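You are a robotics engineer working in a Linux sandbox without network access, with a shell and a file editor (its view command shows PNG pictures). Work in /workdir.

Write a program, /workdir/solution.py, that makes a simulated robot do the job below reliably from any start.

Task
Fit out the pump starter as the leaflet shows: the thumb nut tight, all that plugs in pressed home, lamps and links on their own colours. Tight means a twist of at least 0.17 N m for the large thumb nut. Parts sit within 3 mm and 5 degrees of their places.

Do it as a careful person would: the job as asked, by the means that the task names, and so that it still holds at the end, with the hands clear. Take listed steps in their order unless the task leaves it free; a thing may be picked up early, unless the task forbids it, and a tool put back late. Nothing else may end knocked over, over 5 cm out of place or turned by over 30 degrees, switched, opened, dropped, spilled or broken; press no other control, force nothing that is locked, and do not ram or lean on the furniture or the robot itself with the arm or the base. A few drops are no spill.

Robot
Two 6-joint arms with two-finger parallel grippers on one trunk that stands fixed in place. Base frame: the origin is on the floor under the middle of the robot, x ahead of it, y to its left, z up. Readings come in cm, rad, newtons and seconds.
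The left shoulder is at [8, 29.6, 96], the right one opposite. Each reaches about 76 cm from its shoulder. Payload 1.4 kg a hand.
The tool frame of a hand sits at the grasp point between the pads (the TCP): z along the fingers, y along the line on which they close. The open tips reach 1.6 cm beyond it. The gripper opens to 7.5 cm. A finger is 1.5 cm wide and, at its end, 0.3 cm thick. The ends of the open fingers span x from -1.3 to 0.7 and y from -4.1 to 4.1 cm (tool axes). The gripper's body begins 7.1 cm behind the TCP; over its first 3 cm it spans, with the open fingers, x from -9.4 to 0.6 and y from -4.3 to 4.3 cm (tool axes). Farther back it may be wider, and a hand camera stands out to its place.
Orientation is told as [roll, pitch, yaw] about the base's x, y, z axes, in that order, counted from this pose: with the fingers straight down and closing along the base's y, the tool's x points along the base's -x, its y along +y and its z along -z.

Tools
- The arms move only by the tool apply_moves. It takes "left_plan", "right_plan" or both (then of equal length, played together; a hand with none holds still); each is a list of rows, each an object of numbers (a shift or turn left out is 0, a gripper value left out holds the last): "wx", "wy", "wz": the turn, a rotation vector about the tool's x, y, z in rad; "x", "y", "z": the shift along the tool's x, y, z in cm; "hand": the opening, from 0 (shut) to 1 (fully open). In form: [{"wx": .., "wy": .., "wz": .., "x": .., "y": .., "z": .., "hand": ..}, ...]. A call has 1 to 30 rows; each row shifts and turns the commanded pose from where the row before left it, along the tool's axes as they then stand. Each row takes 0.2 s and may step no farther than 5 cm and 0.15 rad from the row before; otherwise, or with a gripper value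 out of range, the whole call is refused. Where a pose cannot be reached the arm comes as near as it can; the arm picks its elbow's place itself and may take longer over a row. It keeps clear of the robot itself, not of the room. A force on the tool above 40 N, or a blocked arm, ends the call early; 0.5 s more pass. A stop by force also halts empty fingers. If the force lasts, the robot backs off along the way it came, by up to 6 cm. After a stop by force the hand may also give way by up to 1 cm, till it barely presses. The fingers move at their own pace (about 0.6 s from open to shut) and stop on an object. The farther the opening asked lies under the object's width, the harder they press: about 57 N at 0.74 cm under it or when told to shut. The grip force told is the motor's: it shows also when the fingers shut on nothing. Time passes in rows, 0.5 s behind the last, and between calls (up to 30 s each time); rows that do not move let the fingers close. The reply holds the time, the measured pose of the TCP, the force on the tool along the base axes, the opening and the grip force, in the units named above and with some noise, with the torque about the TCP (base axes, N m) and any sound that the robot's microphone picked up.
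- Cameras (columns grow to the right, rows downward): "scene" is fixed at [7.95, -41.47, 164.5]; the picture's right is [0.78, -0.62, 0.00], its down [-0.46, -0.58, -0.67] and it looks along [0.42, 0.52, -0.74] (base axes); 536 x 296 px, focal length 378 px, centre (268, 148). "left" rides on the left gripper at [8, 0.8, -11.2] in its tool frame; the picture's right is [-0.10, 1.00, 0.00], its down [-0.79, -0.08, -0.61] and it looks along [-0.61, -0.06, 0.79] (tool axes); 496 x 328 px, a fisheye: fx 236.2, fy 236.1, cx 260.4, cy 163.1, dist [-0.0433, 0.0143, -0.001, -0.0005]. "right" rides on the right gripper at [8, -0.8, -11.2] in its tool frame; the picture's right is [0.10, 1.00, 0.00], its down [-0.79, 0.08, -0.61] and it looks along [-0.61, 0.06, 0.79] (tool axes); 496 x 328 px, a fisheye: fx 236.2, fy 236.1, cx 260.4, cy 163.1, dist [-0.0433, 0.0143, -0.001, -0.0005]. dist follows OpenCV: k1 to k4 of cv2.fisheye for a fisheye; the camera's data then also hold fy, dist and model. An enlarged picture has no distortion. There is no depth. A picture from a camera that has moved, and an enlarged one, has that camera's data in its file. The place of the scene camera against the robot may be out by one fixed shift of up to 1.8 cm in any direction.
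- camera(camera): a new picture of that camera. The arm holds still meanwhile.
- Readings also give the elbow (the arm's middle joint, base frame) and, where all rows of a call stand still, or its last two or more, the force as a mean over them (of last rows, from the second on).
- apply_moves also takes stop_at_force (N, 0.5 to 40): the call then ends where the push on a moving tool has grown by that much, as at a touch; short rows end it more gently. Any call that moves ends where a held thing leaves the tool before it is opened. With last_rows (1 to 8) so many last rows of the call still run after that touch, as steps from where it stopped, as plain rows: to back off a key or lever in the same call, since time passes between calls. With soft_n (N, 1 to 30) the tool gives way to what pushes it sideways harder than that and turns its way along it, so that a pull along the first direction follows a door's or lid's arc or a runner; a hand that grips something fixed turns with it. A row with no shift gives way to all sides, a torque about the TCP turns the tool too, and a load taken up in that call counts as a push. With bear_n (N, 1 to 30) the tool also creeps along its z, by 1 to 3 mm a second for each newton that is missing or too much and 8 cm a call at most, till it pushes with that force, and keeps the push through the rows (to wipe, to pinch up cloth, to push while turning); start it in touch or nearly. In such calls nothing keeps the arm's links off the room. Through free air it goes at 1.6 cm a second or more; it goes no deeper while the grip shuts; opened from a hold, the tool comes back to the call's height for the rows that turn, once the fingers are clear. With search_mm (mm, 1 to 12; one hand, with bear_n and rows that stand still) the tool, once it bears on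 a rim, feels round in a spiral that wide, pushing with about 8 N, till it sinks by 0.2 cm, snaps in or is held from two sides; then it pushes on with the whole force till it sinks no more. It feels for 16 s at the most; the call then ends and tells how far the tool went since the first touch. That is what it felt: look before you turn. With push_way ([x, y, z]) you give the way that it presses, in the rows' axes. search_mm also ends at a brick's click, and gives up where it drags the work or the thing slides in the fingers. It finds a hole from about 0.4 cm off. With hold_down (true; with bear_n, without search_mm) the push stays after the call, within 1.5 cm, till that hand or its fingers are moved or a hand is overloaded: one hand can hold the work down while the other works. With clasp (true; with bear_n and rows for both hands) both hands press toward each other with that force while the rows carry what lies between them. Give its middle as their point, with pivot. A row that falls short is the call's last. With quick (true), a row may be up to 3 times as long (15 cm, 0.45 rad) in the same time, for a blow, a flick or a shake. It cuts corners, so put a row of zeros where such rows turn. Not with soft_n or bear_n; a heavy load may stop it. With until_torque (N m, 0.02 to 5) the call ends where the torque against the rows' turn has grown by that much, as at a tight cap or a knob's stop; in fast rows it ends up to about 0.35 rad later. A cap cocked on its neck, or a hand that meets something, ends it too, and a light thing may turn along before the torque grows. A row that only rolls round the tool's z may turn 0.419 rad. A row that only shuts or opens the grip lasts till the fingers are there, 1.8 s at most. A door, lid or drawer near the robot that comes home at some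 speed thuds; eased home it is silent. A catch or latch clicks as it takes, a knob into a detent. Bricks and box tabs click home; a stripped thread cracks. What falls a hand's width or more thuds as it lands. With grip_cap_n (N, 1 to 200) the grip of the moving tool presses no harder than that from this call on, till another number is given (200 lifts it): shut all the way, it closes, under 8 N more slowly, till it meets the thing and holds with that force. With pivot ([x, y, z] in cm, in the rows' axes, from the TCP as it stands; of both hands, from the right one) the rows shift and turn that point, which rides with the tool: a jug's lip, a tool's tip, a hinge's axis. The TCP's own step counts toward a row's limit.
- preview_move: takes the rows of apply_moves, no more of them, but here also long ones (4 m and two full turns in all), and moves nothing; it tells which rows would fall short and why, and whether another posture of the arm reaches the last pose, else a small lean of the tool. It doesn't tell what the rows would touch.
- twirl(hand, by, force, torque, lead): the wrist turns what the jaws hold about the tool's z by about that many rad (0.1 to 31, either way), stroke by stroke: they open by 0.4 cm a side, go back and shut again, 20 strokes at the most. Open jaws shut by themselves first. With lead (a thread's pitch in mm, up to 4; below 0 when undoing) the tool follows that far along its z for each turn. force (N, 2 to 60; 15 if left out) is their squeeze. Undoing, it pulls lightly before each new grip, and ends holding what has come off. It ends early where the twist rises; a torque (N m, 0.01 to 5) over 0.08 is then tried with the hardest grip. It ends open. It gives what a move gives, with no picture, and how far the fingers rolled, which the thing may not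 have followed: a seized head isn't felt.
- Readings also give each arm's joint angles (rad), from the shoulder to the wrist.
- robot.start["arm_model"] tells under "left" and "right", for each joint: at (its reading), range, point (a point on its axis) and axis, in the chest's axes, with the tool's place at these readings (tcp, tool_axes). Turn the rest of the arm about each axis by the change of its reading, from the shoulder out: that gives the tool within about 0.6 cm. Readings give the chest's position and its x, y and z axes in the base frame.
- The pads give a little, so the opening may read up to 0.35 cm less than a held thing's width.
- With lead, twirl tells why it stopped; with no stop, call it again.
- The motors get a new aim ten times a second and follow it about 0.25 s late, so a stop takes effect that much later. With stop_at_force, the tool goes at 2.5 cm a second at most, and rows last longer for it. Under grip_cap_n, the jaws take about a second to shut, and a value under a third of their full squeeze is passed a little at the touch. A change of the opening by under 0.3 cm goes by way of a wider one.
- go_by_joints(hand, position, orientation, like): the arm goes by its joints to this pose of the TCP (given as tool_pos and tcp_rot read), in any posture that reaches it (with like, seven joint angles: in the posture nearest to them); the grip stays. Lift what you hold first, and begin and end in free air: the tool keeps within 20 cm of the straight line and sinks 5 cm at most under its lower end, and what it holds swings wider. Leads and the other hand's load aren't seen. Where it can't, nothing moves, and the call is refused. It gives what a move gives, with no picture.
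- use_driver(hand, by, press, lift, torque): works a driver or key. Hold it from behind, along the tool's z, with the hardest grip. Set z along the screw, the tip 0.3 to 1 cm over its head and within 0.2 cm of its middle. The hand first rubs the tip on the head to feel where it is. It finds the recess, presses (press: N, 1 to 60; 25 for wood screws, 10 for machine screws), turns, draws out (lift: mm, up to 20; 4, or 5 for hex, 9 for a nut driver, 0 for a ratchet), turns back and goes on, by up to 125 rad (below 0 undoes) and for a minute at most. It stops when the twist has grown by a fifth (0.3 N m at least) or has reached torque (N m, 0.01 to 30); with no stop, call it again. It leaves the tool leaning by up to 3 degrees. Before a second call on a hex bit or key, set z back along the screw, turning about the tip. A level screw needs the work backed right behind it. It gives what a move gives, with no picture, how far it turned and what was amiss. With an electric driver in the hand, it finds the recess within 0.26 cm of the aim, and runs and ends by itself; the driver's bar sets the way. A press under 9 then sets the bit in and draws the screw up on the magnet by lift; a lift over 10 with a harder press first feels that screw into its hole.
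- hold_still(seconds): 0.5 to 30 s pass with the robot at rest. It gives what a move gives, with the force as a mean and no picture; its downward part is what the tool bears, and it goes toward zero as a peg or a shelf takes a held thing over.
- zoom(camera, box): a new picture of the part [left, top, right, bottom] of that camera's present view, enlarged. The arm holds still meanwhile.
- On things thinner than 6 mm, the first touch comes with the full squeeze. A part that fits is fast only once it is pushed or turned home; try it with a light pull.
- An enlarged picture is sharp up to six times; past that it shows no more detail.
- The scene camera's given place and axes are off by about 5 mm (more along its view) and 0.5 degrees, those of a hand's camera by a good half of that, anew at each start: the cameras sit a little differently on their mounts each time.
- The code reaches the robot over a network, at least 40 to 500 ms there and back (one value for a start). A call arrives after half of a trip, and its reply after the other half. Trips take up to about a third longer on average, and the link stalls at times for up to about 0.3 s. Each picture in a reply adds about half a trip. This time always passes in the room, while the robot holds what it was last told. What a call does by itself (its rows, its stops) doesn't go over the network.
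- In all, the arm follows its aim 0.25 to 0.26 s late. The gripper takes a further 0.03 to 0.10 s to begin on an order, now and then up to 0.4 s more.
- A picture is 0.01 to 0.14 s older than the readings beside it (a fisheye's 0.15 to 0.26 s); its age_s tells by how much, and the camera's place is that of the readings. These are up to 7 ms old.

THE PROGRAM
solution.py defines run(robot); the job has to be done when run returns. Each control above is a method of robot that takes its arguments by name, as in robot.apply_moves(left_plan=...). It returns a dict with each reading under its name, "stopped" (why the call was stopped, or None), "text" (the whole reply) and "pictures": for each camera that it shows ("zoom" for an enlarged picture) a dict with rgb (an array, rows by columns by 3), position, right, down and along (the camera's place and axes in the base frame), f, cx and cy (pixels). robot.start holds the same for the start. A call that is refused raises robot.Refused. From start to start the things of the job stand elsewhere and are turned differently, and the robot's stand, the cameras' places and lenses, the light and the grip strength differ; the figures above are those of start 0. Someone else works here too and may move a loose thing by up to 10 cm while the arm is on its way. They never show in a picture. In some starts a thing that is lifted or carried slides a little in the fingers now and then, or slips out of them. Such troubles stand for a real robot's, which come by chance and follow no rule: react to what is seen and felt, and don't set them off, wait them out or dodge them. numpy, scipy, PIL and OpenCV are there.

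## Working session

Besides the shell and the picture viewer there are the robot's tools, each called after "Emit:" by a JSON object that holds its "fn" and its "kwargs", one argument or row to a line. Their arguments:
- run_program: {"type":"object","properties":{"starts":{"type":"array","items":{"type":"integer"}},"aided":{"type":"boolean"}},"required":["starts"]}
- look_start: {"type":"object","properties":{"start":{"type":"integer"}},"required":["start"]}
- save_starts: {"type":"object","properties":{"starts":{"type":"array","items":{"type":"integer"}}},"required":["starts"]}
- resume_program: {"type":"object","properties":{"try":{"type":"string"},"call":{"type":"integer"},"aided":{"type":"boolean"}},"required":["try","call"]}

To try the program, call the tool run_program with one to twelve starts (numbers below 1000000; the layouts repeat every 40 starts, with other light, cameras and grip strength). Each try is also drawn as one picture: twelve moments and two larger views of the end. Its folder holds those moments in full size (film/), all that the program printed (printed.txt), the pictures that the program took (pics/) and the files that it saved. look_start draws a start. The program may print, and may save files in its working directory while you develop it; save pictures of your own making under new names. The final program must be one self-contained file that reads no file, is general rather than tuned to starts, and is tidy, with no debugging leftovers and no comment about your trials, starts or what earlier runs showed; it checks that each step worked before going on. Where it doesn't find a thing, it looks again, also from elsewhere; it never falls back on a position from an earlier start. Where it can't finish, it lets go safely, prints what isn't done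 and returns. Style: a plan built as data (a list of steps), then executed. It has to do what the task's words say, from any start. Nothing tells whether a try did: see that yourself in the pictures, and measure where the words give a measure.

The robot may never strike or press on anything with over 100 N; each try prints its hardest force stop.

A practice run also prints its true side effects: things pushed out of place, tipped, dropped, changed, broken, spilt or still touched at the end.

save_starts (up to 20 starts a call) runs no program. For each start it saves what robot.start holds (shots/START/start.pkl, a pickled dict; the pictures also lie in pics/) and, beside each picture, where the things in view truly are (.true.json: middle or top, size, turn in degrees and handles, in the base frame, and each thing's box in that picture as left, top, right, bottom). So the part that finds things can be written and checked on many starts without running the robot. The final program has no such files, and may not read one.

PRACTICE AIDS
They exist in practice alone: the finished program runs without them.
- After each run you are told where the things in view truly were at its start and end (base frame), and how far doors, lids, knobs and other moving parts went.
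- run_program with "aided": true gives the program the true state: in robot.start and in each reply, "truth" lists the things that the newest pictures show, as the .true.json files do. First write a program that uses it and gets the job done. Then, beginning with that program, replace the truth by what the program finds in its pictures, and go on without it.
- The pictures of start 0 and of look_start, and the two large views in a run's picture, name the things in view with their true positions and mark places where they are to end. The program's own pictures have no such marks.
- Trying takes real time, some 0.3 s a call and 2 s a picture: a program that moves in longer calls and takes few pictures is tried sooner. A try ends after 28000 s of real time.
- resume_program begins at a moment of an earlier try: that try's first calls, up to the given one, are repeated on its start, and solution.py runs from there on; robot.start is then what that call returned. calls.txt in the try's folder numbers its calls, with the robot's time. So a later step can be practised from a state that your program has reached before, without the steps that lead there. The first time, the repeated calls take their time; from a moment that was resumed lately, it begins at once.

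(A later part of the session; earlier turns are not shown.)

```bash
cd /workdir && cat src/i_job.py
```

```text
# ---------------------------------------------------------------- handling the parts

LOOKOUT_HEIGHT, LOOKOUT_PITCH = 12.0, 22 * DEG
GIVE = 0.045
ATTEMPTS, LOOK_AFRESH = 12, (5, 9)
NUT_OPENING, LIGHT_GRIP, FIRST_STROKE, MOST_STROKES = 4.2, 20, 9, 45
FREE_TWIST, SAFE_TWIST = 0.1, 0.25
SLIDING_FORCES, SLIDING_DRAG = (4, 9), 0.7
NEAR_MISSES = [(0, 0), (-0.17, 0), (0.17, 0), (0, 0), (-0.1, 0.13), (0.1, -0.13), (-0.32, 0), (0.32, 0),
               (-0.1, -0.13), (0.1, 0.13)]


def top_of(thing):
    return points_of(thing.body, thing.pose)[:, 2].max()


def grip_doubt(part, shift, angle):
    """The covariance of a held part that may have slid by so much between the pads."""
    return doubt_about(inv(part.local), shift * np.array([1, 0.2, 1]), angle * np.array([0.1, 1, 0.1]))


class Fitter(Bench):
    """Takes the parts from where they lie to where they belong."""

    def __init__(self, robot):
        super().__init__(robot)
        self.unfound = frozenset()
        self.mishaps = (Trouble, robot.Refused, ValueError, cv2.error)

    def travel(self, hand, target):
        """Takes the hand to a pose by a free way, with the other one parked."""
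        for other in self.hands.values():
            if other is not hand and not other.parked:
                self.park(other)
        self.go(hand, target)

    def go(self, hand, target):
        held = self.riders(hand)
        loads = [carry(part.local, skin(self.assembly(part), 0.8)) for part in held]
        probes = np.concatenate([PROBES] + [np.c_[load, np.tile([1, 0, 0], (len(load), 1))] for load in loads])
        if hand.follow(find_path(hand, self.terrain(), target, probes, any(map(self.riders, held)))):
            raise Trouble("the hand was stopped on its way")

    def park(self, hand):
        self.go(hand, pose(tool_rotation(0, 12 * DEG), hand.arm.base + [21, 0, 5]))
        hand.parked = True

    def survey(self, part=None, least=0):
        """Visits lookouts, at least so many, until this part and whatever has newly gone missing are found."""
        for count, (side, x, y, yaw) in enumerate(LOOKOUTS):
            if count >= least and set(self.missing()) <= self.unfound and (part is None or part.pose is not None):
                return
            hand = self.hands[side]
            self.travel(hand, pose(tool_rotation(yaw * DEG, LOOKOUT_PITCH), (x, y, hand.arm.base[2] + LOOKOUT_HEIGHT)))
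            if hand.mount is hand.told_mount:
                hand.find_mount()
            self.take_stock(hand)
        self.unfound = frozenset(self.missing())
        if self.board.pose is None:
            raise Trouble("the board is nowhere to be seen")
        if part is not None and part.pose is None:
            self.lose(part)
            raise Trouble("it is nowhere to be seen")

    def bare_places(self, part, rests, count):
        """For each way of resting, the best few poses on the table before the board that have room for the part."""
        middle = carry(self.board.pose, (-12, 0, 0))
        grid = np.stack(np.meshgrid(np.arange(-9, 5, 1.0), np.arange(-24, 25, 1.0), [0]), -1).reshape(-1, 3) + middle
        bare = (self.terrain(part).layers[..., 0] < self.level + 0.1) & (self.table_area() > 0)
        room, places = cv2.distanceTransform(bare.astype(np.uint8), cv2.DIST_L2, 3) * CELL, []
        for rest in rests:
            rooms, spots = room[cells_of(grid[:, None] + carry(rest, skin(part.body, 1.5)))].min(1), []
            for index in np.argsort(0.15 * norm(grid - middle, axis=1) - np.minimum(rooms, 5)):
                if len(spots) < count and rooms[index] > 1 and all(norm(grid[index] - spot) > 5 for spot in spots):
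                    spots.append(grid[index])
            places += [upright(*spot) @ rest for spot in spots]
        return places

    def stopovers(self, part):
        """Stops at which the part may be left for a moment: squarely on bare table, or across two empty sockets."""
        def risk(place):
            return 0 if any(same_posture(part, place, rest) for rest in resting_poses(part, STEADY)) else 3

        if part.is_base:
            return []
        square = [rest for rest in lying_poses(part, SHAKY if part.is_plug else STEADY, 8) if is_square(part, rest)]
        places = self.bare_places(part, square, 1 if is_long(part) else 3)
        empty = [other.seat[:3, 3] for other in self.things.values()
                 if is_long(part) and isinstance(other, Part) and other.is_plug and not other.home]
        places += [self.board.pose @ upright(*(a + b) / 2, math.atan2(a[0] - b[0], b[1] - a[1]))
                   for a, b in itertools.permutations(empty, 2) if b[1] > a[1] and norm(a - b) < 5.5]
        return [Stop(place, 0.0, risk(place)) for place in places]

    def route(self, part, goals=None):
        """The planner of the part's way to one of the goals, or else to its seat."""
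        goals = goals or [Stop(self.board.pose @ part.seat, part.travel, 0.0, True)]
        return Route(part, self.hands.values(), self.terrain(part), goals, self.stopovers(part))

    def measure(self, hand, picture, part, shift, angle):
        """Fits a part that lies about where it did; returns the fit's quality and the pose, level as before if that fits."""
        room, others = pose(part.pose[:3, :3].T), self.surroundings(hand, part)
        doubt, wider = doubt_about(room, shift, angle), [(doubt_about(room, 0.55, 12 * DEG), 0.7, 0.15)]
        fit, upset = fit_warily(picture, part.body, inv(hand.camera) @ part.pose, doubt, wider, others)
        LOG("measure", part.name, round(fit.quality, 2), fit.count, upset, difference(part.pose, hand.camera @ fit.pose))  # DEV
        SHOW([picture], part.body, fit, others, part.name)  # DEV
        seen = hand.camera @ fit.pose
        return fit.quality, seen if upset else levelled(seen, raised(part.pose, seen[2, 3] - part.pose[2, 3])), upset

    def locate(self, hand, picture, part):
        """Measures a part that rests on another thing; tells whether it is there, or gives None if it may be hidden."""
        if not self.prominence(hand, picture, part):
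            return None
        quality, seen, upset = self.measure(hand, picture, part, [0.3, 0.3, 0.1], np.array([1, 1, 5]) * DEG)
        if quality > GOOD_FIT:
            part.local = inv(part.holder.pose) @ (seen if upset else levelled(seen, part.pose))
        return bool(quality > GOOD_FIT)

    def pinpoint(self, hand, part):
        """Measures the part from close above, together with what it lies on."""
        picture = hand.look_round(part, 4.0)
        found = self.track(hand, picture, part.holder or part)
        located = self.locate(hand, picture, part) if part.holder else None
        if not (found if located is None else located):
            raise Trouble("it is not where it was")

    def holds(self, part):
        return abs(part.holder.width - part.held_width) < 0.5

    def feel_grip(self, part):
        if not self.holds(part):
            raise Trouble("it has slipped from its hold")

    def inspect_grip(self, part, picture=None):
        """Measures how the part sits between the fingers, closely if need be; tells by how much it has slid.

        The fingers shade the part and mirror in it, so its tints do not count here.
        """
        self.feel_grip(part)
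        hand, before, body = part.holder, part.local, self.assembly(part)
        guess, others = inv(hand.mount) @ before, self.surroundings(hand, part)
        doubt, fit, slid = part.doubt + grip_doubt(part, 0.02, 0.3 * DEG), None, False
        if picture:
            picture.least_tint = 0
            fit = fit_surely(picture, body, guess, doubt, others, FINE)
        if not fit or fit.quality < 0.72:
            picture = hand.look_round(part, 0.8)
            picture.least_tint = 0
            down = np.r_[before[:3, :3].T @ (hand.pose[2, :3] * [1, 0, 1]), 0, 0, 0]
            sagged = 0.6 ** 2 * np.outer(down, down) + grip_doubt(part, 0.06, 2 * DEG)
            wider = [(sagged, 0.88, 0.1), (sagged + grip_doubt(part, 0.35, 14 * DEG), 0.62, 0.17)]
            fit, slid = fit_warily(picture, body, guess, doubt, wider, others, FINE)
        LOG("grip", part.name, round(fit.quality, 2), fit.count, slid, difference(before, hand.mount @ fit.pose))  # DEV
        SHOW([picture], body, fit, others, "grip")  # DEV
        if fit.quality > 0.45:
            part.local = hand.mount @ fit.pose
            part.doubt = fit.doubt + slid * grip_doubt(part, 0.1, 2 * DEG)
        change = difference(before, part.local)
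        return norm(change[:3]) + 2 * norm(change[3:])

    def sight(self, part, closely=False):
        """Measures the held part against what lies under it; tells by how much it has slid in the fingers."""
        self.feel_grip(part)
        hand, base = part.holder, self.nearest_base(part, part.pose)
        picture = hand.look_round(part, 5.5)
        if not self.track(hand, picture, base):
            self.track(hand, hand.look_round(base, 0), base, 1.5)
        return self.inspect_grip(part, None if closely else picture)

    def examine(self, hand, view, part):
        """Looks at the part and all that is round it from this pose; returns the picture."""
        self.travel(hand, view)
        hand.open_to(FULL_OPENING)
        picture = hand.look_round(part, 11.0)
        self.review(hand, picture)
        if part.pose is None:
            return picture
        if not self.recheck(hand, part) if part.astray else part.holder and self.locate(hand, picture, part) is False:
            self.lose(part)
            self.search_astray(hand, picture, part)
        return picture

    def visit(self, part):
        """Takes a good look at a strayed part, and at whether it has knocked others over."""
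        middle, hands = ball_of(part.body, part.pose, 0)[0], list(self.hands.values())
        views = np.array([backed(pose(tool_rotation(yaw * DEG, pitch * DEG), middle), away)
                          for yaw in range(-60, 61, 20) for pitch in (5, 20, 35, 50) for away in (8, 11)])
        costs = np.array([stance_costs(hand, self.terrain(), views, [np.full(len(views), FULL_OPENING + 2)], 1, 1)
                          for hand in hands])
        if costs.min() < np.inf:
            side, best = np.unravel_index(costs.argmin(), costs.shape)
            picture = self.examine(hands[side], views[best], part)
            for other in self.known(part):
                loose = other.holder and not other.home and norm(other.pose[:2, 3] - middle[:2]) < 9
                if loose and self.locate(hands[side], picture, other) is False:
                    self.lose(other)
            self.survey(part)

    def approach(self, part, goals):
        """Brings a hand over the part, planning anew until the plan agrees with what the hand sees there."""
        route = move = planned = None
        for count in range(6):
            self.survey(part)
            if count < 2 or not near(part.pose, planned, 1.0, 8 * DEG):
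                route, planned = self.route(part, goals), part.pose
                move = route.taking()
                LOG("taking", part.name, move.cost, move.hand.side, len(route.stops), route.margin, six_of(part.pose @ move.stance))  # DEV
            hand, tool = move.hand, part.pose @ move.stance
            view = within_reach(hand, raised(tool, top_of(part) + 5.5 - tool[2, 3]))
            if count and near(hand.pose, view, 3.5, 25 * DEG):
                return route, move
            self.examine(hand, view, part)
        raise Trouble("it does not stay in one place")

    def take(self, part, move):
        hand = move.hand

        def stance(height):
            return backed(part.pose @ move.stance, height)

        if part.origin is None:
            part.origin = part.pose
        hand.open_to(min(move.opening + 0.25, FULL_OPENING))
        hover = max(top_of(part) + 2.2 - stance(0)[2, 3], 1.2)
        hand.settle(stance(hover), 0.3, 0.7, 2 * DEG)
        self.pinpoint(hand, part)
        hand.settle(stance(hover), 0.25, 0.7, 2 * DEG)
        hand.move(stance(0.9), 0.7)
        hand.settle(stance(0.5), 0.25, 0.5, 2 * DEG)
        self.pinpoint(hand, part)
        hand.settle(stance(0), 0.1, 0.1, 1 * DEG)
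        LOG("settled", difference(stance(0), hand.pose))  # DEV
        if not near(hand.pose, stance(0), 0.45, 5 * DEG):
            raise Trouble("the fingers do not get round it")
        start = hand.pose
        hand.open_to(0)
        LOG("closed", hand.width, move.width, hand.reply[hand.side + "_grip_force"], difference(start, hand.pose))  # DEV
        if abs(hand.width - move.width + 0.1) > 0.5:
            raise Trouble("the fingers did not close on it")
        part.last_rest, part.held_width, part.snapped = part.pose, hand.width, False
        part.holder, part.local = hand, inv(start) @ part.last_rest @ move.swivel
        loose = 3 if is_long(part) else 1
        part.doubt = doubt_about(inv(part.local), 0.08 * loose, 0.7 * DEG * loose)
        if part.astray:
            part.doubt += grip_doubt(part, 0.25, 5 * DEG)
        hand.swing(0.15, 0.01)
        for _ in range(2):
            if hand.pose[2, 3] < start[2, 3] + 1.5:
                hand.move(raised(start, 3.0), 0.4)
        LOG("lifted", difference(start, hand.pose))  # DEV
        if hand.pose[2, 3] < start[2, 3] + 0.5 and self.holds(part):
            hand.move(start)
            self.release(part, part.last_rest)
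            raise Trouble("it does not come away")
        self.inspect_grip(part)

    def bring(self, part, choose):
        """Carries the held part to just above the stop chosen for it; returns that stop and the part's pose there.

        It chooses anew if the part has slid on the way, or the arm proves more strained there than was thought.
        """
        hand = part.holder
        for _ in range(3):
            stop, place = choose()
            tool = raised(place, stop.lift + 2) @ inv(part.local)
            bearable = strain(hand, tool[None])[0] + 1
            self.travel(hand, tool)
            if self.sight(part) < 0.3 and strain(hand, tool[None])[0] < bearable:
                break
        return stop, place

    def lower(self, part, place, height):
        """Lines the part up over its place and lowers it to this height; returns the aim's lead in free air."""
        hand = part.holder

        def entry(above):
            return upright(*(-above * hand.shoulder_way())) @ raised(place, height) @ inv(part.local)

        hand.settle(entry(0.6), 0.15, 0.25, 1.5 * DEG)
        self.sight(part, True)
        hand.settle(entry(0.3), 0.07, 0.15, 0.8 * DEG)
        LOG("lined up", difference(entry(0.3), hand.pose))  # DEV
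        error = difference(entry(0.3), hand.pose)
        if norm(error[:2]) > 0.6 or error[2] > 0.8 or norm(error[3:]) > 5 * DEG:
            raise Trouble("the arm cannot line it up")
        lead = difference(hand.read, hand.aim)
        hand.swing(place[2, 3] + height - 0.12 - part.pose[2, 3], 0.007)
< truncated lines 287-380 >
...")

    def relocate(self, part, places, cost_of):
        """Sets the part down at the one of these poses for which the move and the given cost are least."""
        if not places:
            raise Trouble("the table has no room for it")
        place = self.deliver(part, [Stop(place, 0.0, cost_of(place), True) for place in places])
        self.lay(part, place)
        if not near(part.pose, place, 1.2, math.pi if part.is_round else 12 * DEG):
            raise Trouble("it does not stand where it should")

    def plan_slide(self, part, shifts, cost_of):
        """Of the shifts for which the table is free, the one with the least cost, and how to make it.

        The rest is pressed between its ribs; other parts are pressed behind their middle, lest they tip.
        """
        before, beside, outline = self.terrain(), self.terrain(part, *self.riders(part)), skin(part.body, 0.5)
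        top = np.r_[ball_of(part.body, part.pose, 0)[0][:2], top_of(part)]
        spots, lag = (carry(part.pose, BETWEEN_RIBS), 0.0) if part.is_base else ([top], 0.5)
        slides = [Slide(np.inf, None, None, None)]
        for shift, hand in itertools.product(shifts, self.hands.values()):
            way = carry(part.pose, outline)[:, :2] + np.linspace(0.3, 1, 8)[:, None, None] * shift
            crowded = beside.layers[cells_of(way)].max((0, 1)) > carry(part.pose, outline)[:, 2].min() + 0.4
            if not crowded[0]:
                slide = best_slide(hand, before, beside, spots, lag, shift)
                slides.append(slide._replace(cost=slide.cost + 0.7 * crowded.sum() + cost_of(upright(*shift) @ part.pose)))
        return min(slides, key=lambda slide: slide.cost)

    def slide(self, part, shifts, cost_of):
        """Draws a low part over the table under the shut fingertips, if they can get at it."""
        cost, hand, tool, shift = self.plan_slide(part, shifts, cost_of)
        if cost == np.inf:
            return
        LOG("slide", part.name, cost, hand.side, shift, six_of(tool), tool[:3, 2])  # DEV
        stance = inv(part.pose) @ tool
        self.travel(hand, within_reach(hand, raised(tool, 4.0)))
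        hand.open_to(0, LIGHT_GRIP)
        for height in (2.0, 0.8, 0.3):
            self.pinpoint(hand, part)
            hand.settle(upright(*-height * hand.shoulder_way()) @ part.pose @ stance, 0.25 * height, 0.2, 1.5 * DEG)
        lead, tool = difference(hand.read, hand.aim), part.pose @ stance
        LOG("hover", difference(tool, hand.pose))  # DEV
        hand.swing(tool[2, 3] - 0.15 - hand.pose[2, 3], 0.007)
        force = SLIDING_FORCES[part.is_base]
        hand.wring([tool] * 3, lead, -force * UP)
        for stretch in np.array_split(between(tool, upright(*shift) @ tool, 0.2, 1), 4):
            if hand.pose[2, 3] > tool[2, 3] - 0.8:
                hand.wring(stretch, lead, force * np.r_[SLIDING_DRAG * unit(shift), -1])
            LOG("slid", difference(tool, hand.pose), hand.force)  # DEV
        part.origin = part.pose if part.origin is None else part.origin
        self.lodge(part, upright(*0.85 * (hand.pose - tool)[:2, 3]) @ part.pose)
        hand.ease(lead)
        hand.rise(3.0)
        hand.open_to(FULL_OPENING)
        picture = hand.look_round(part, 8.0)
        if part.astray or not part.is_base:
            self.lose(part)
        self.review(hand, picture)

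    def make_way(self, part, hopeless):
        """Sets aside a loose part that makes this one much harder to take; slides one whose grasps are hopeless."""
        def cost(*without):
            route = Route(part, self.hands.values(), self.terrain(part, *without), [], spare=part.astray)
            return route.cost_from(part.pose, route.grasps.costs)

        hindered = 0 if is_carried(part) or self.is_over_seat(part, part.travel + 0.2) else cost()
        for other in self.known(part):
            if hindered > 5 and other.holder is None and not other.is_base and cost(other) < hindered - 2:
                LOG("make way", part.name, other.name, hindered, cost(other))  # DEV
                places = self.bare_places(other, lying_poses(other, STEADY, 4) if other.astray else yaws(1), 6)
                return self.relocate(other, places, lambda place: 0.1 * max(25 - norm((place - part.pose)[:2, 3]), 0))
        shoulders = np.array([hand.arm.base[:2] for hand in self.hands.values()])
        for _ in range(3):
            if hindered >= hopeless and (part.astray or part.holder is None) and top_of(part) < self.level + 5:
                self.slide(part, ring_of(0, 0, 5, 24), lambda place: norm(shoulders - place[:2, 3], axis=1).min())
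                self.survey(part)
                hindered = cost()

    def is_over_seat(self, part, height):
        """Tells whether the part lies on the board in line with its seat, and no higher above it than this."""
        if part.holder is not self.board:
            return False
        error = inv(part.seat) @ part.local
        turned = abs(math.remainder(math.atan2(error[1, 0], error[0, 0]), 2 * math.pi / part.folds))
        return norm(error[:2, 3]) < 0.3 and error[2, 3] < height and max(turned, norm(error[:2, 2])) < 7 * DEG

    def confirm(self, hand, part, height):
        """Measures the part in its seat, from a second place if in doubt; raises Trouble if it is not seated."""
        expected = part.local
        for last in (False, True):
            part.local = expected
            picture = hand.look_round(part, 4.0)
            self.track(hand, picture, self.board)
            quality, seen, _ = self.measure(hand, picture, part, [0.1, 0.1, 0.3], 2 * DEG)
            part.local = inv(self.board.pose) @ seen
            LOG("confirm", part.name, quality, six_of(inv(part.seat) @ part.local))  # DEV
            if quality > 0.4 and self.is_over_seat(part, height):
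                return
            if not last:
                hand.rise(3.0)
        if quality <= 0.4:
            self.lose(part)
        raise Trouble("it does not sit in its place")

    def set_in(self, part, forces, deep_enough):
        if not self.is_over_seat(part, 0.25) or part.is_plug and not part.snapped:
            self.insert(part, self.deliver(part), forces, deep_enough)
            hand = part.holder
            self.release(part, self.board.pose @ part.seat)
            self.confirm(hand, part, 0.25)
        part.local, part.home = part.seat, True

    def stand(self, part):
        """Sets a capacitor down in its cup."""
        self.set_in(part, (1.5, 3, 5, 7.5, 10), 0.5)

    def cover(self, part):
        """Lays the strap over the studs."""
        self.set_in(part, (1.5, 3, 5, 7.5), 0.8)

    def plug(self, part):
        """Presses a part into its socket till it snaps home."""
        self.set_in(part, (2, 4, 8, 12, 16, 20, 25, 30), 0.4)

    def fetch(self, rest):
        """Brings the rest before the board, unless a hand can take the strap from there straight to the studs."""
        strap = self.things["strap"]
        route = self.route(strap)
        onward = route.onward()
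        onward[onward > onward.min() + 2] = np.inf

        def cost_of(place):
            route.terrain = self.terrain(strap, rest, extra=[Thing(rest.name, rest.body, None, place)])
            return min(route.cost_from(place @ strap.local, onward), 20)

        if strap.holder is rest and (is_carried(rest) or cost_of(rest.pose) > 10):
            self.relocate(rest, self.bare_places(rest, yaws(18), 3), cost_of)
        elif is_carried(rest):
            self.put_back(rest)

    def put_back(self, rest):
        """Returns the rest to where it stood, or close by if that is much easier to reach; slides it the last bit."""
        terrain, outline = self.terrain(rest), skin(rest.body, 0.8)

        def cost_of(place):
            crowded = (terrain.layers[cells_of(carry(place, outline))].max(0) > self.level + 0.3).sum()
            away = norm((place - rest.origin)[:2, 3])
            return 0.4 * away + 8 * (away > 3) + crowded ** 2

        def is_back(shift):
            return rest.origin is None or rest.pose is not None and near(rest.pose, rest.origin, shift, 20 * DEG)

        if is_carried(rest) or not is_back(3.5):
            shifts = [(0, 0), *(shift for radius in (1.2, 2.5, 4.0, 5.5) for shift in ring_of(0, 0, radius, 8))]
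            self.relocate(rest, [upright(*shift) @ rest.origin for shift in shifts], cost_of)
        if not is_back(3.8):
            self.slide(rest, (rest.origin - rest.pose)[:2, 3] * [[0.35], [0.5], [0.65]], cost_of)
        if not is_back(4.3):
            raise Trouble("it is not back in its place")

    def start_thread(self, nut):
        """Sets the nut on its stud and gives it its first turn."""
        place = self.deliver(nut, [Stop(self.board.pose @ nut.seat, nut.travel, 0.0, True, FIRST_STROKE)])
        lead = self.insert(nut, place, (1.5, 3, 5), nut.travel - 0.17)
        hand, place = nut.holder, raised(place, difference(place, nut.pose)[2])
        hand.wring([place @ inv(spin) @ inv(nut.local) for spin in yaws(ROUND)[:FIRST_STROKE]], lead, -4 * UP)
        hand.ease(lead)
        self.release(nut, place)

    def gauge(self, hand, nut):
        """Measures how high the nut stands on its stud."""
        self.confirm(hand, nut, nut.travel + 0.2)
        height = nut.local[2, 3] - nut.seat[2, 3]
        nut.local = raised(nut.seat, height)
        return height

    def screw(self, nut):
        """Runs the nut down its thread stroke by stroke, till the twist shows that it is tight."""
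        if not self.is_over_seat(nut, nut.travel + 0.2):
            self.start_thread(nut)
            CHECK(self, "threaded")  # DEV
        seat, terrain = self.board.pose @ nut.seat, self.terrain(nut)
        _, hand, grasp, places = min((best_stroke(hand, terrain, seat, grasps_of(nut)) for hand in self.hands.values()),
                                     key=lambda stroke: stroke.cost)
        LOG("strokes", hand.side, len(places), six_of(grasp))  # DEV

        def tools(rise=0.0):
            return raised(places, nut.local[2, 3] - nut.seat[2, 3] + rise) @ grasp

        hand.open_to(NUT_OPENING)
        self.travel(hand, tools(2.0)[0])
        heights, twists = [], []
        for count in range(MOST_STROKES):
            if count % 3 == 0:
                hand.settle(tools()[0], 0.25, 0.3, 2 * DEG)
                heights.append(self.gauge(hand, nut))
            hand.settle(tools()[0], 0.15, 0.2, 2 * DEG)
            if not near(hand.pose, tools()[0], 0.6, 6 * DEG):
                raise Trouble("the fingers do not get round it")
            lead = difference(hand.read, hand.aim)
            hand.open_to(0, 200 if count > 5 else LIGHT_GRIP)
            if abs(hand.width - nut.pinches[0].width) > 0.4:
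                raise Trouble("the fingers did not close on it")
            not_caught = len(heights) > 3 and heights[-1] > max(heights[0] - 0.08, 0.4)
            twists += [hand.wring(third, lead, -4 * not_caught * UP) for third in np.split(tools()[1:], 3)]
            LOG("stroke", count, hand.width, hand.reply[hand.side + "_grip_force"], twists[-3:])  # DEV
            hand.open_to(NUT_OPENING)
            if min(twists[-2:]) - min(np.median(twists), FREE_TWIST) > SAFE_TWIST:
                hand.ease(lead)
                hand.rise(3.0)
                if self.gauge(hand, nut) > 0.2:
                    raise Trouble("it sticks on its thread")
                nut.home = True
                return
            hand.follow([tools(0.7)[-1], tools(0.8)[len(places) // 2], tools(0.6)[0]])
        raise Trouble("it does not get tight")

    def shed(self, part):
        """Lets go of the held part just above bare table, however it sits in the fingers."""
        hand, points, tools = part.holder, points_of(part.body, part.local), []
        for rotation in (hand.pose[:3, :3], tool_rotation(0, 15 * DEG)):
            depth = -(points @ rotation[2]).min() if self.holds(part) else norm(points, axis=1).max()
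            tools += [pose(rotation, place[:3, 3] + (max(depth, FINGER_END) + 0.4) * UP)
                      for place in self.bare_places(part, [pose(rotation @ part.local[:3, :3])], 3)]
        if not tools:
            raise Trouble("the table has no room for it")
        tool = tools[np.argmin(strain(hand, np.array(tools)))]
        self.travel(hand, raised(tool, 2.0))
        hand.settle(tool, 0.5, 0.3, 5 * DEG)
        hand.open_to(FULL_OPENING)
        self.lose(part)
        hand.rise(8.0)

    def put_down(self, part):
        """Lays the held part somewhere safe, or sheds it if that fails."""
        with contextlib.suppress(Trouble):
            self.feel_grip(part)
            self.lay(part, self.bring(part, self.route(part).parking)[1])
        if is_carried(part):
            self.shed(part)

    def recover(self, keep):
        """After a mishap: frees and lifts the hand at work, which may keep this part, and looks for what has got away."""
        for hand in self.hands.values():
            if hand.parked or hand.pose[2, 3] > hand.arm.base[2] + 6 and not self.riders(hand):
                continue
            hand.rest()
            self.shunned.append(hand.pose)
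            for part in self.riders(hand) if hand.width < 0.25 else ():
                self.lose(part)
            if not self.riders(hand):
                hand.open_to(hand.width + 1.5)
            hand.rise(4.0)
            for part in self.riders(hand):
                if part is not keep or not self.holds(part):
                    self.put_down(part)
            if set(self.missing()) - self.unfound and not self.riders(hand):
                hand.open_to(FULL_OPENING)
                self.review(hand, hand.look_at(np.r_[hand.pose[:2, 3], self.level], 14.0))

    def carry_out(self, step):
        """Does one step of the plan, with a few fresh starts if need be; every other one begins with a new grasp."""
        part, self.shunned = self.things[step.part], []
        for attempt in range(ATTEMPTS):
            try:
                if attempt:
                    self.recover(keep=part if attempt % 2 else None)
                if attempt in LOOK_AFRESH and not is_carried(part) and (part.astray or part.holder is None):
                    part.holder = part.local = None
                self.survey(part, least=4 if attempt in LOOK_AFRESH or self.board.pose is None else 0)
                if part.astray and not is_carried(part) and not self.is_over_seat(part, part.travel + 0.2):
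                    self.visit(part)
                self.make_way(part, np.inf if attempt < 3 else 9)
                return step.action(self, part)
            except self.mishaps as trouble:
                print(f"{part.name}: {trouble}")
                LOG("" if isinstance(trouble, Trouble) else traceback.format_exc())  # DEV
                LOG("TROUBLE", part.name, trouble)  # DEV
                CHECK(self, "trouble")  # DEV
        self.recover(keep=None)
        raise Trouble(f"the {part.name} could not be fitted")
```

```bash
cd /workdir && sed -n 285,382p src/i_job.py
```

```text
        lead = difference(hand.read, hand.aim)
        hand.swing(place[2, 3] + height - 0.12 - part.pose[2, 3], 0.007)
        LOG("lowered", difference(place, part.pose))  # DEV
        return lead

    def press(self, part, place, lead, force):
        """Presses the part down along the line to its place; returns how far aside and how high it still is."""
        self.feel_grip(part)
        hand = part.holder
        base = offset_by(hand.reading_for(raised(place, part.pose[2, 3] - place[2, 3]) @ inv(part.local)), lead)
        hand.bear(base, (hand.read @ part.local)[:3, 3], -force * UP)
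        LOG("press", force, difference(place, part.pose), hand.force, hand.reply[hand.side + "_torque"])  # DEV
        error = difference(place, part.pose)
        return norm(error[:2]), error[2]

    def release(self, part, frame):
        """Lets go of the part, which then lies at this pose, and lifts the hand clear of it."""
        hand = part.holder
        hand.open_to(hand.width + 1.2)
        self.lodge(part, frame)
        start = hand.pose
        hand.swing(0.15, 0.01)
        hand.move(backed(start, 1.3), 0.6)
        hand.move(backed(start, max(top_of(part) + 3.5 - start[2, 3], 2.0)), 0.6)

    def lay(self, part, place):
        """Sets the held part down at this pose, and looks how it has come to lie."""
        hand, lead = part.holder, self.lower(part, place, 0.05)
        self.press(part, place, lead, 2)
        hand.ease(lead)
        self.release(part, levelled(part.pose, place))
        if not self.recheck(hand, part):
            raise Trouble("it does not lie where it was left")

    def push(self, part, place, lead, forces, deep_enough):
        """Presses the part ever harder while it finds its way in, till it snaps home or sticks; then eases off."""
        hand = part.holder
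        snaps = hand.snaps
        for force in forces:
            aside, height = self.press(part, place, lead, force)
            blocked = height > part.travel - 0.35 and (aside > 0.45 or force > 7 and height > part.travel - 0.15)
            if blocked or aside > 0.9 or height + GIVE * force < deep_enough - 0.35 or hand.snaps > snaps:
                break
        hand.ease(lead)
        part.snapped = hand.snaps > snaps

    def regrip(self, part, frame):
        """Lets the part stand free at this pose for a moment, so that it straightens, and holds it again."""
        hand = part.holder
        hand.open_to(hand.width + 0.8)
        hand.rest()
        hand.open_to(0)
        part.local = inv(hand.pose) @ frame
        part.doubt = doubt_about(inv(part.local), 0.15, 1.5 * DEG)

    def insert(self, part, place, forces, deep_enough):
        """Sets the held part into its seat; returns the aim's lead.

        After a miss it tries beside the place, mostly along the line of sight, where the camera judges worst.
        """
        hand = part.holder
        sight = unit((hand.camera - place)[:3, 3] * [1, 1, 0])
        for along, across in NEAR_MISSES:
            aim = pose(place=along * sight + across * np.cross(UP, sight)) @ place
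            lead = self.lower(part, aim, part.travel - 0.05)
            self.push(part, aim, lead, forces, deep_enough)
            self.sight(part)
            error = difference(place, part.pose)
            LOG("at", error, part.snapped)  # DEV
            inside = error[2] < deep_enough and norm(error[:2]) < 0.9
            if inside and part.is_plug and not part.snapped:
                self.regrip(part, raised(place, 0.2))
                self.push(part, place, lead, forces, deep_enough)
                LOG("regripped", part.snapped)  # DEV
            if part.snapped if part.is_plug else inside:
                return lead
            part.doubt = part.doubt + grip_doubt(part, 0.1, 2 * DEG)
            hand.swing(0.2, 0.01)
            hand.move(raised(hand.pose, max(part.travel + 0.6 - error[2], 0.2)), 0.4)
        raise Trouble("it does not go into its place")

    def deliver(self, part, goals=None):
        """Takes the part, by way of stopovers if need be, to just above a goal or its seat; returns its pose there."""
        for _ in range(6):
            if is_carried(part):
                route = self.route(part, goals)
            else:
                route, move = self.approach(part, goals)
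                self.take(part, move)
                CHECK(self, "held")  # DEV
            stop, place = self.bring(part, route.placing)
            if stop.is_goal:
                return place
            self.lay(part, place)
            CHECK(self, "laid")  # DEV
        raise Trouble("no grasp leads to its place")

    def relocate(self, part, places, cost_of):
```

```bash
cd /workdir && cat src/f_hand.py src/j_run.py
```

```text
# ---------------------------------------------------------------- one hand: moves and pictures

FULL_OPENING = 7.5
STEADY_REACH = 3.0
ROW_KEYS = ("x", "y", "z", "wx", "wy", "wz")


def row_of(six):
    return dict(zip(ROW_KEYS, map(float, six)))


class Hand:
    """Moves one tool by true poses, and takes pictures with its camera."""

    def __init__(self, robot, side):
        self.robot, self.side = robot, side
        self.arm = Arm(robot.start, side)
        self.errors = PoseErrors(self.arm)
        self.lens, self.snaps = robot.start["pictures"][side], 0
        self.note(robot.start)
        self.mount = self.told_mount = inv(self.read) @ camera_pose(self.lens)
        self.aim, self.gain = self.read, np.ones(3)
        self.parked = self.still = False

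    def note(self, reply):
        self.reply = reply
        self.snaps += "snap" in reply["text"]
        self.read, self.width = read_pose(reply, self.side), reply[self.side + "_width"]

    @property
    def pose(self):
        return self.errors.true(self.read)

    @property
    def camera(self):
        return self.pose @ self.mount

    @property  # DEV
    def force(self):  # DEV
        return np.array(self.reply.get(self.side + "_mean force", self.reply[self.side + "_force"]))  # DEV

    def reading_for(self, target):
        return self.errors.reads(target[None])[0]

    def play(self, rows, **options):
        """Plays rows, 30 to a call; returns why it was stopped, if it was."""
        self.parked = self.still = False
        if self.arm.slack(self.read[None])[0][0] < STEADY_REACH:
            rows = rows + [{}] * 3
        for first in range(0, len(rows), 30):
            self.note(self.robot.apply_moves(**{self.side + "_plan": rows[first:first + 30]}, **options))
            if self.reply["stopped"]:
                self.aim = self.read
                return self.reply["stopped"]
            for row in rows[first:first + 30]:
                self.aim = self.aim @ nudge([row.get(key, 0.0) for key in ROW_KEYS])
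        return None

    def aim_at(self, aims, **options):
        aims = self.arm.drawn_in(np.array(aims))
        aims = [step for pair in zip([self.aim, *aims], aims) for step in between(*pair, 4.0, 0.14)]
        return self.play([row_of(six_of(inv(pair[0]) @ pair[1])) for pair in zip([self.aim, *aims], aims)], **options)

    def shift(self, six, step=1.0, **options):
        """Moves the aim by a shift and a rotation vector, both along the room's axes."""
        return self.aim_at(between(self.aim, offset_by(self.aim, six), step, 0.12), **options)

    def move(self, target, step=1.0, **options):
        return self.shift(difference(self.read, self.reading_for(target)), step, **options)

    def rise(self, height):
        self.shift(np.r_[0, 0, height, 0, 0, 0], 0.6)

    def follow(self, route):
        """Passes through the poses, resting a moment at each so as not to cut the corners."""
        tools = [tool for pair in zip([self.pose, *route], route) for tool in between(*pair, 2.5, 0.12) + [pair[1]]]
        lead = difference(self.read, self.aim)
        return self.aim_at(offset_by(self.errors.reads(np.array(tools)), np.linspace(lead, 0 * lead, len(tools))))

    def settle(self, target, sideways=0.05, height=0.12, angle=0.6 * DEG, tries=12):
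        """Creeps up on the target against the joints' friction; tells whether it got within the bounds."""
        goal, start, asked = self.reading_for(target), self.read, np.zeros(6)
        for _ in range(tries):
            error = difference(self.read, goal)
            if norm(error[:2]) < sideways and abs(error[2]) < height and norm(error[3:]) < angle:
                return True
            if norm((asked - difference(start, self.read))[:3]) > 2.0:
                break
            step = error * (0.5 + 0.4 * min(1.0, norm(error[:3])))
            asked += step
            if self.shift(step):
                break
        return False

    def shoulder_way(self):
        """Where the tool goes for each cm that the shoulder alone lowers it."""
        way = self.arm.jacobians(self.read[None])[0][0, :3, 1]
        return way / -way[2]

    def swing(self, rise, step):
        """Rises or sinks by the shoulder alone, the other joints staying stuck, till it is there or is held up."""
        start, way = self.read[:3, 3], self.shoulder_way()
        for _ in range(8):
            gone = self.read[:3, 3] - start
            if gone[2] / rise >= 1 or rise < 0 and (gone + gone[2] * way)[:2] @ unit(start - self.arm.base)[:2] > 0.12:
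                break
            self.aim_at([self.arm.bent(self.aim, np.array([0, -math.copysign(step, rise), 0, 0, 0, 0]))])

    def bear(self, base, point, force, torque=(0, 0, 0)):
        """Aims so far beyond `base`, an aim that exerts nothing, that the tool pushes with this force."""
        aim = self.arm.bent(base, self.arm.give(self.read, point, force, torque))
        return self.aim_at(between(self.aim, aim, 1.2, 0.05))

    def ease(self, lead):
        """Stops pushing where the tool now is."""
        self.bear(offset_by(self.read, lead), self.read[:3, 3], 0 * UP)

    def wring(self, tools, lead, force):
        """Leads the tool through these poses, bearing with this force; returns the torque about the vertical at the end."""
        bases = offset_by(self.errors.reads(np.array(tools)), np.tile(lead, (len(tools), 1)))
        self.aim_at([self.arm.bent(base, self.arm.give(base, base[:3, 3], force)) for base in bases])
        return self.reply[self.side + "_torque"][2]

    def rest(self):
        """Waits till the arm has stopped swinging."""
        for _ in range(0 if self.still else 5):
            before = self.read
            self.note(self.robot.hold_still(seconds=0.5))
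            self.still = norm(difference(before, self.read)[:3]) < 0.08
            if self.still:
                break

    def open_to(self, width, squeeze=200):
        self.play([{"hand": float(np.clip(width / FULL_OPENING, 0, 1))}], grip_cap_n=squeeze)

    def look(self, point, half):
        """An enlarged picture about a point of the camera frame, `half` pixels of the lens to each side."""
        lens, sideways = self.lens, max(norm(point[:2]), 1e-6)
        angle = math.atan2(sideways, point[2])
        bent = angle * (1 + sum(k * angle ** (2 * n + 2) for n, k in enumerate(lens["dist"])))
        middle = np.array([lens["cx"], lens["cy"]]) + lens["f"] * bent * np.asarray(point[:2]) / sideways
        middle = np.clip(middle, half, np.array(lens["rgb"].shape[1::-1]) - half)
        box = [int(value) for value in np.r_[middle - half, middle + half]]
        self.rest()
        return Picture(self.robot.zoom(camera=self.side, box=box)["pictures"]["zoom"], self.gain)

    def look_at(self, place, radius):
        """A picture that takes in a ball of this radius about a place in the room."""
        point = carry(inv(self.camera), place)
        return self.look(point, np.clip(self.lens["f"] * math.atan2(radius, norm(point)), 45, 160))

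    def look_round(self, thing, margin):
        return self.look_at(*ball_of(thing.body, thing.pose, margin))

    def gripper_view(self):
        """The gripper's bodies with their poses in the camera frame."""
        return [(fingers_at(self.width), inv(self.mount)), (PALM, inv(self.mount))]

    def find_mount(self):
        """Measures from the fingertips how the camera really sits on the gripper."""
        doubt = doubt_about(self.mount, 0.3, 0.3 * DEG)
        for width, half in ((FULL_OPENING, 85), (3.0, 48)):
            self.open_to(width)
            picture = self.look(carry(inv(self.mount), (0, 0, 0.3)), half)
            fit = fit_pose(picture, fingers_at(self.width), inv(self.mount), doubt, strides=(8, 6, 4, 2, 1, 1))
            LOG("mount", self.side, round(fit.quality, 2), fit.count, six_of(inv(self.told_mount) @ inv(fit.pose)))  # DEV
            if fit.quality > 0.45:
                self.mount, doubt = inv(fit.pose), 4 * fit.doubt + doubt_about(np.eye(4), 0.02, 0.03 * DEG)
        self.open_to(FULL_OPENING)


# ---------------------------------------------------------------- the plan

Step = namedtuple("Step", "action part")
PLAN = [
    Step(Fitter.stand, "run capacitor"),
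    Step(Fitter.stand, "start capacitor"),
    Step(Fitter.fetch, "strap rest"),
    Step(Fitter.cover, "strap"),
    Step(Fitter.screw, "thumb nut"),
    Step(Fitter.put_back, "strap rest"),
    Step(Fitter.plug, "first fuse carrier"),
    Step(Fitter.plug, "second fuse carrier"),
    Step(Fitter.plug, "first relay"),
    Step(Fitter.plug, "second relay"),
    Step(Fitter.plug, "green lamp"),
    Step(Fitter.plug, "yellow lamp"),
    Step(Fitter.plug, "red lamp"),
    Step(Fitter.plug, "blue link"),
    Step(Fitter.plug, "yellow link"),
    Step(Fitter.plug, "red link"),
]


def run(robot):
    fitter, to_do = Fitter(robot), list(PLAN)
    try:
        while to_do:
            fitter.carry_out(to_do[0])
            to_do.pop(0)
            CHECK(fitter, "done")  # DEV
    except fitter.mishaps as trouble:
        print(f"Giving up ({trouble}). Not done: " + ", ".join(step.part for step in to_do))
    for hand in fitter.hands.values():
        with contextlib.suppress(*fitter.mishaps):
            fitter.park(hand)
```

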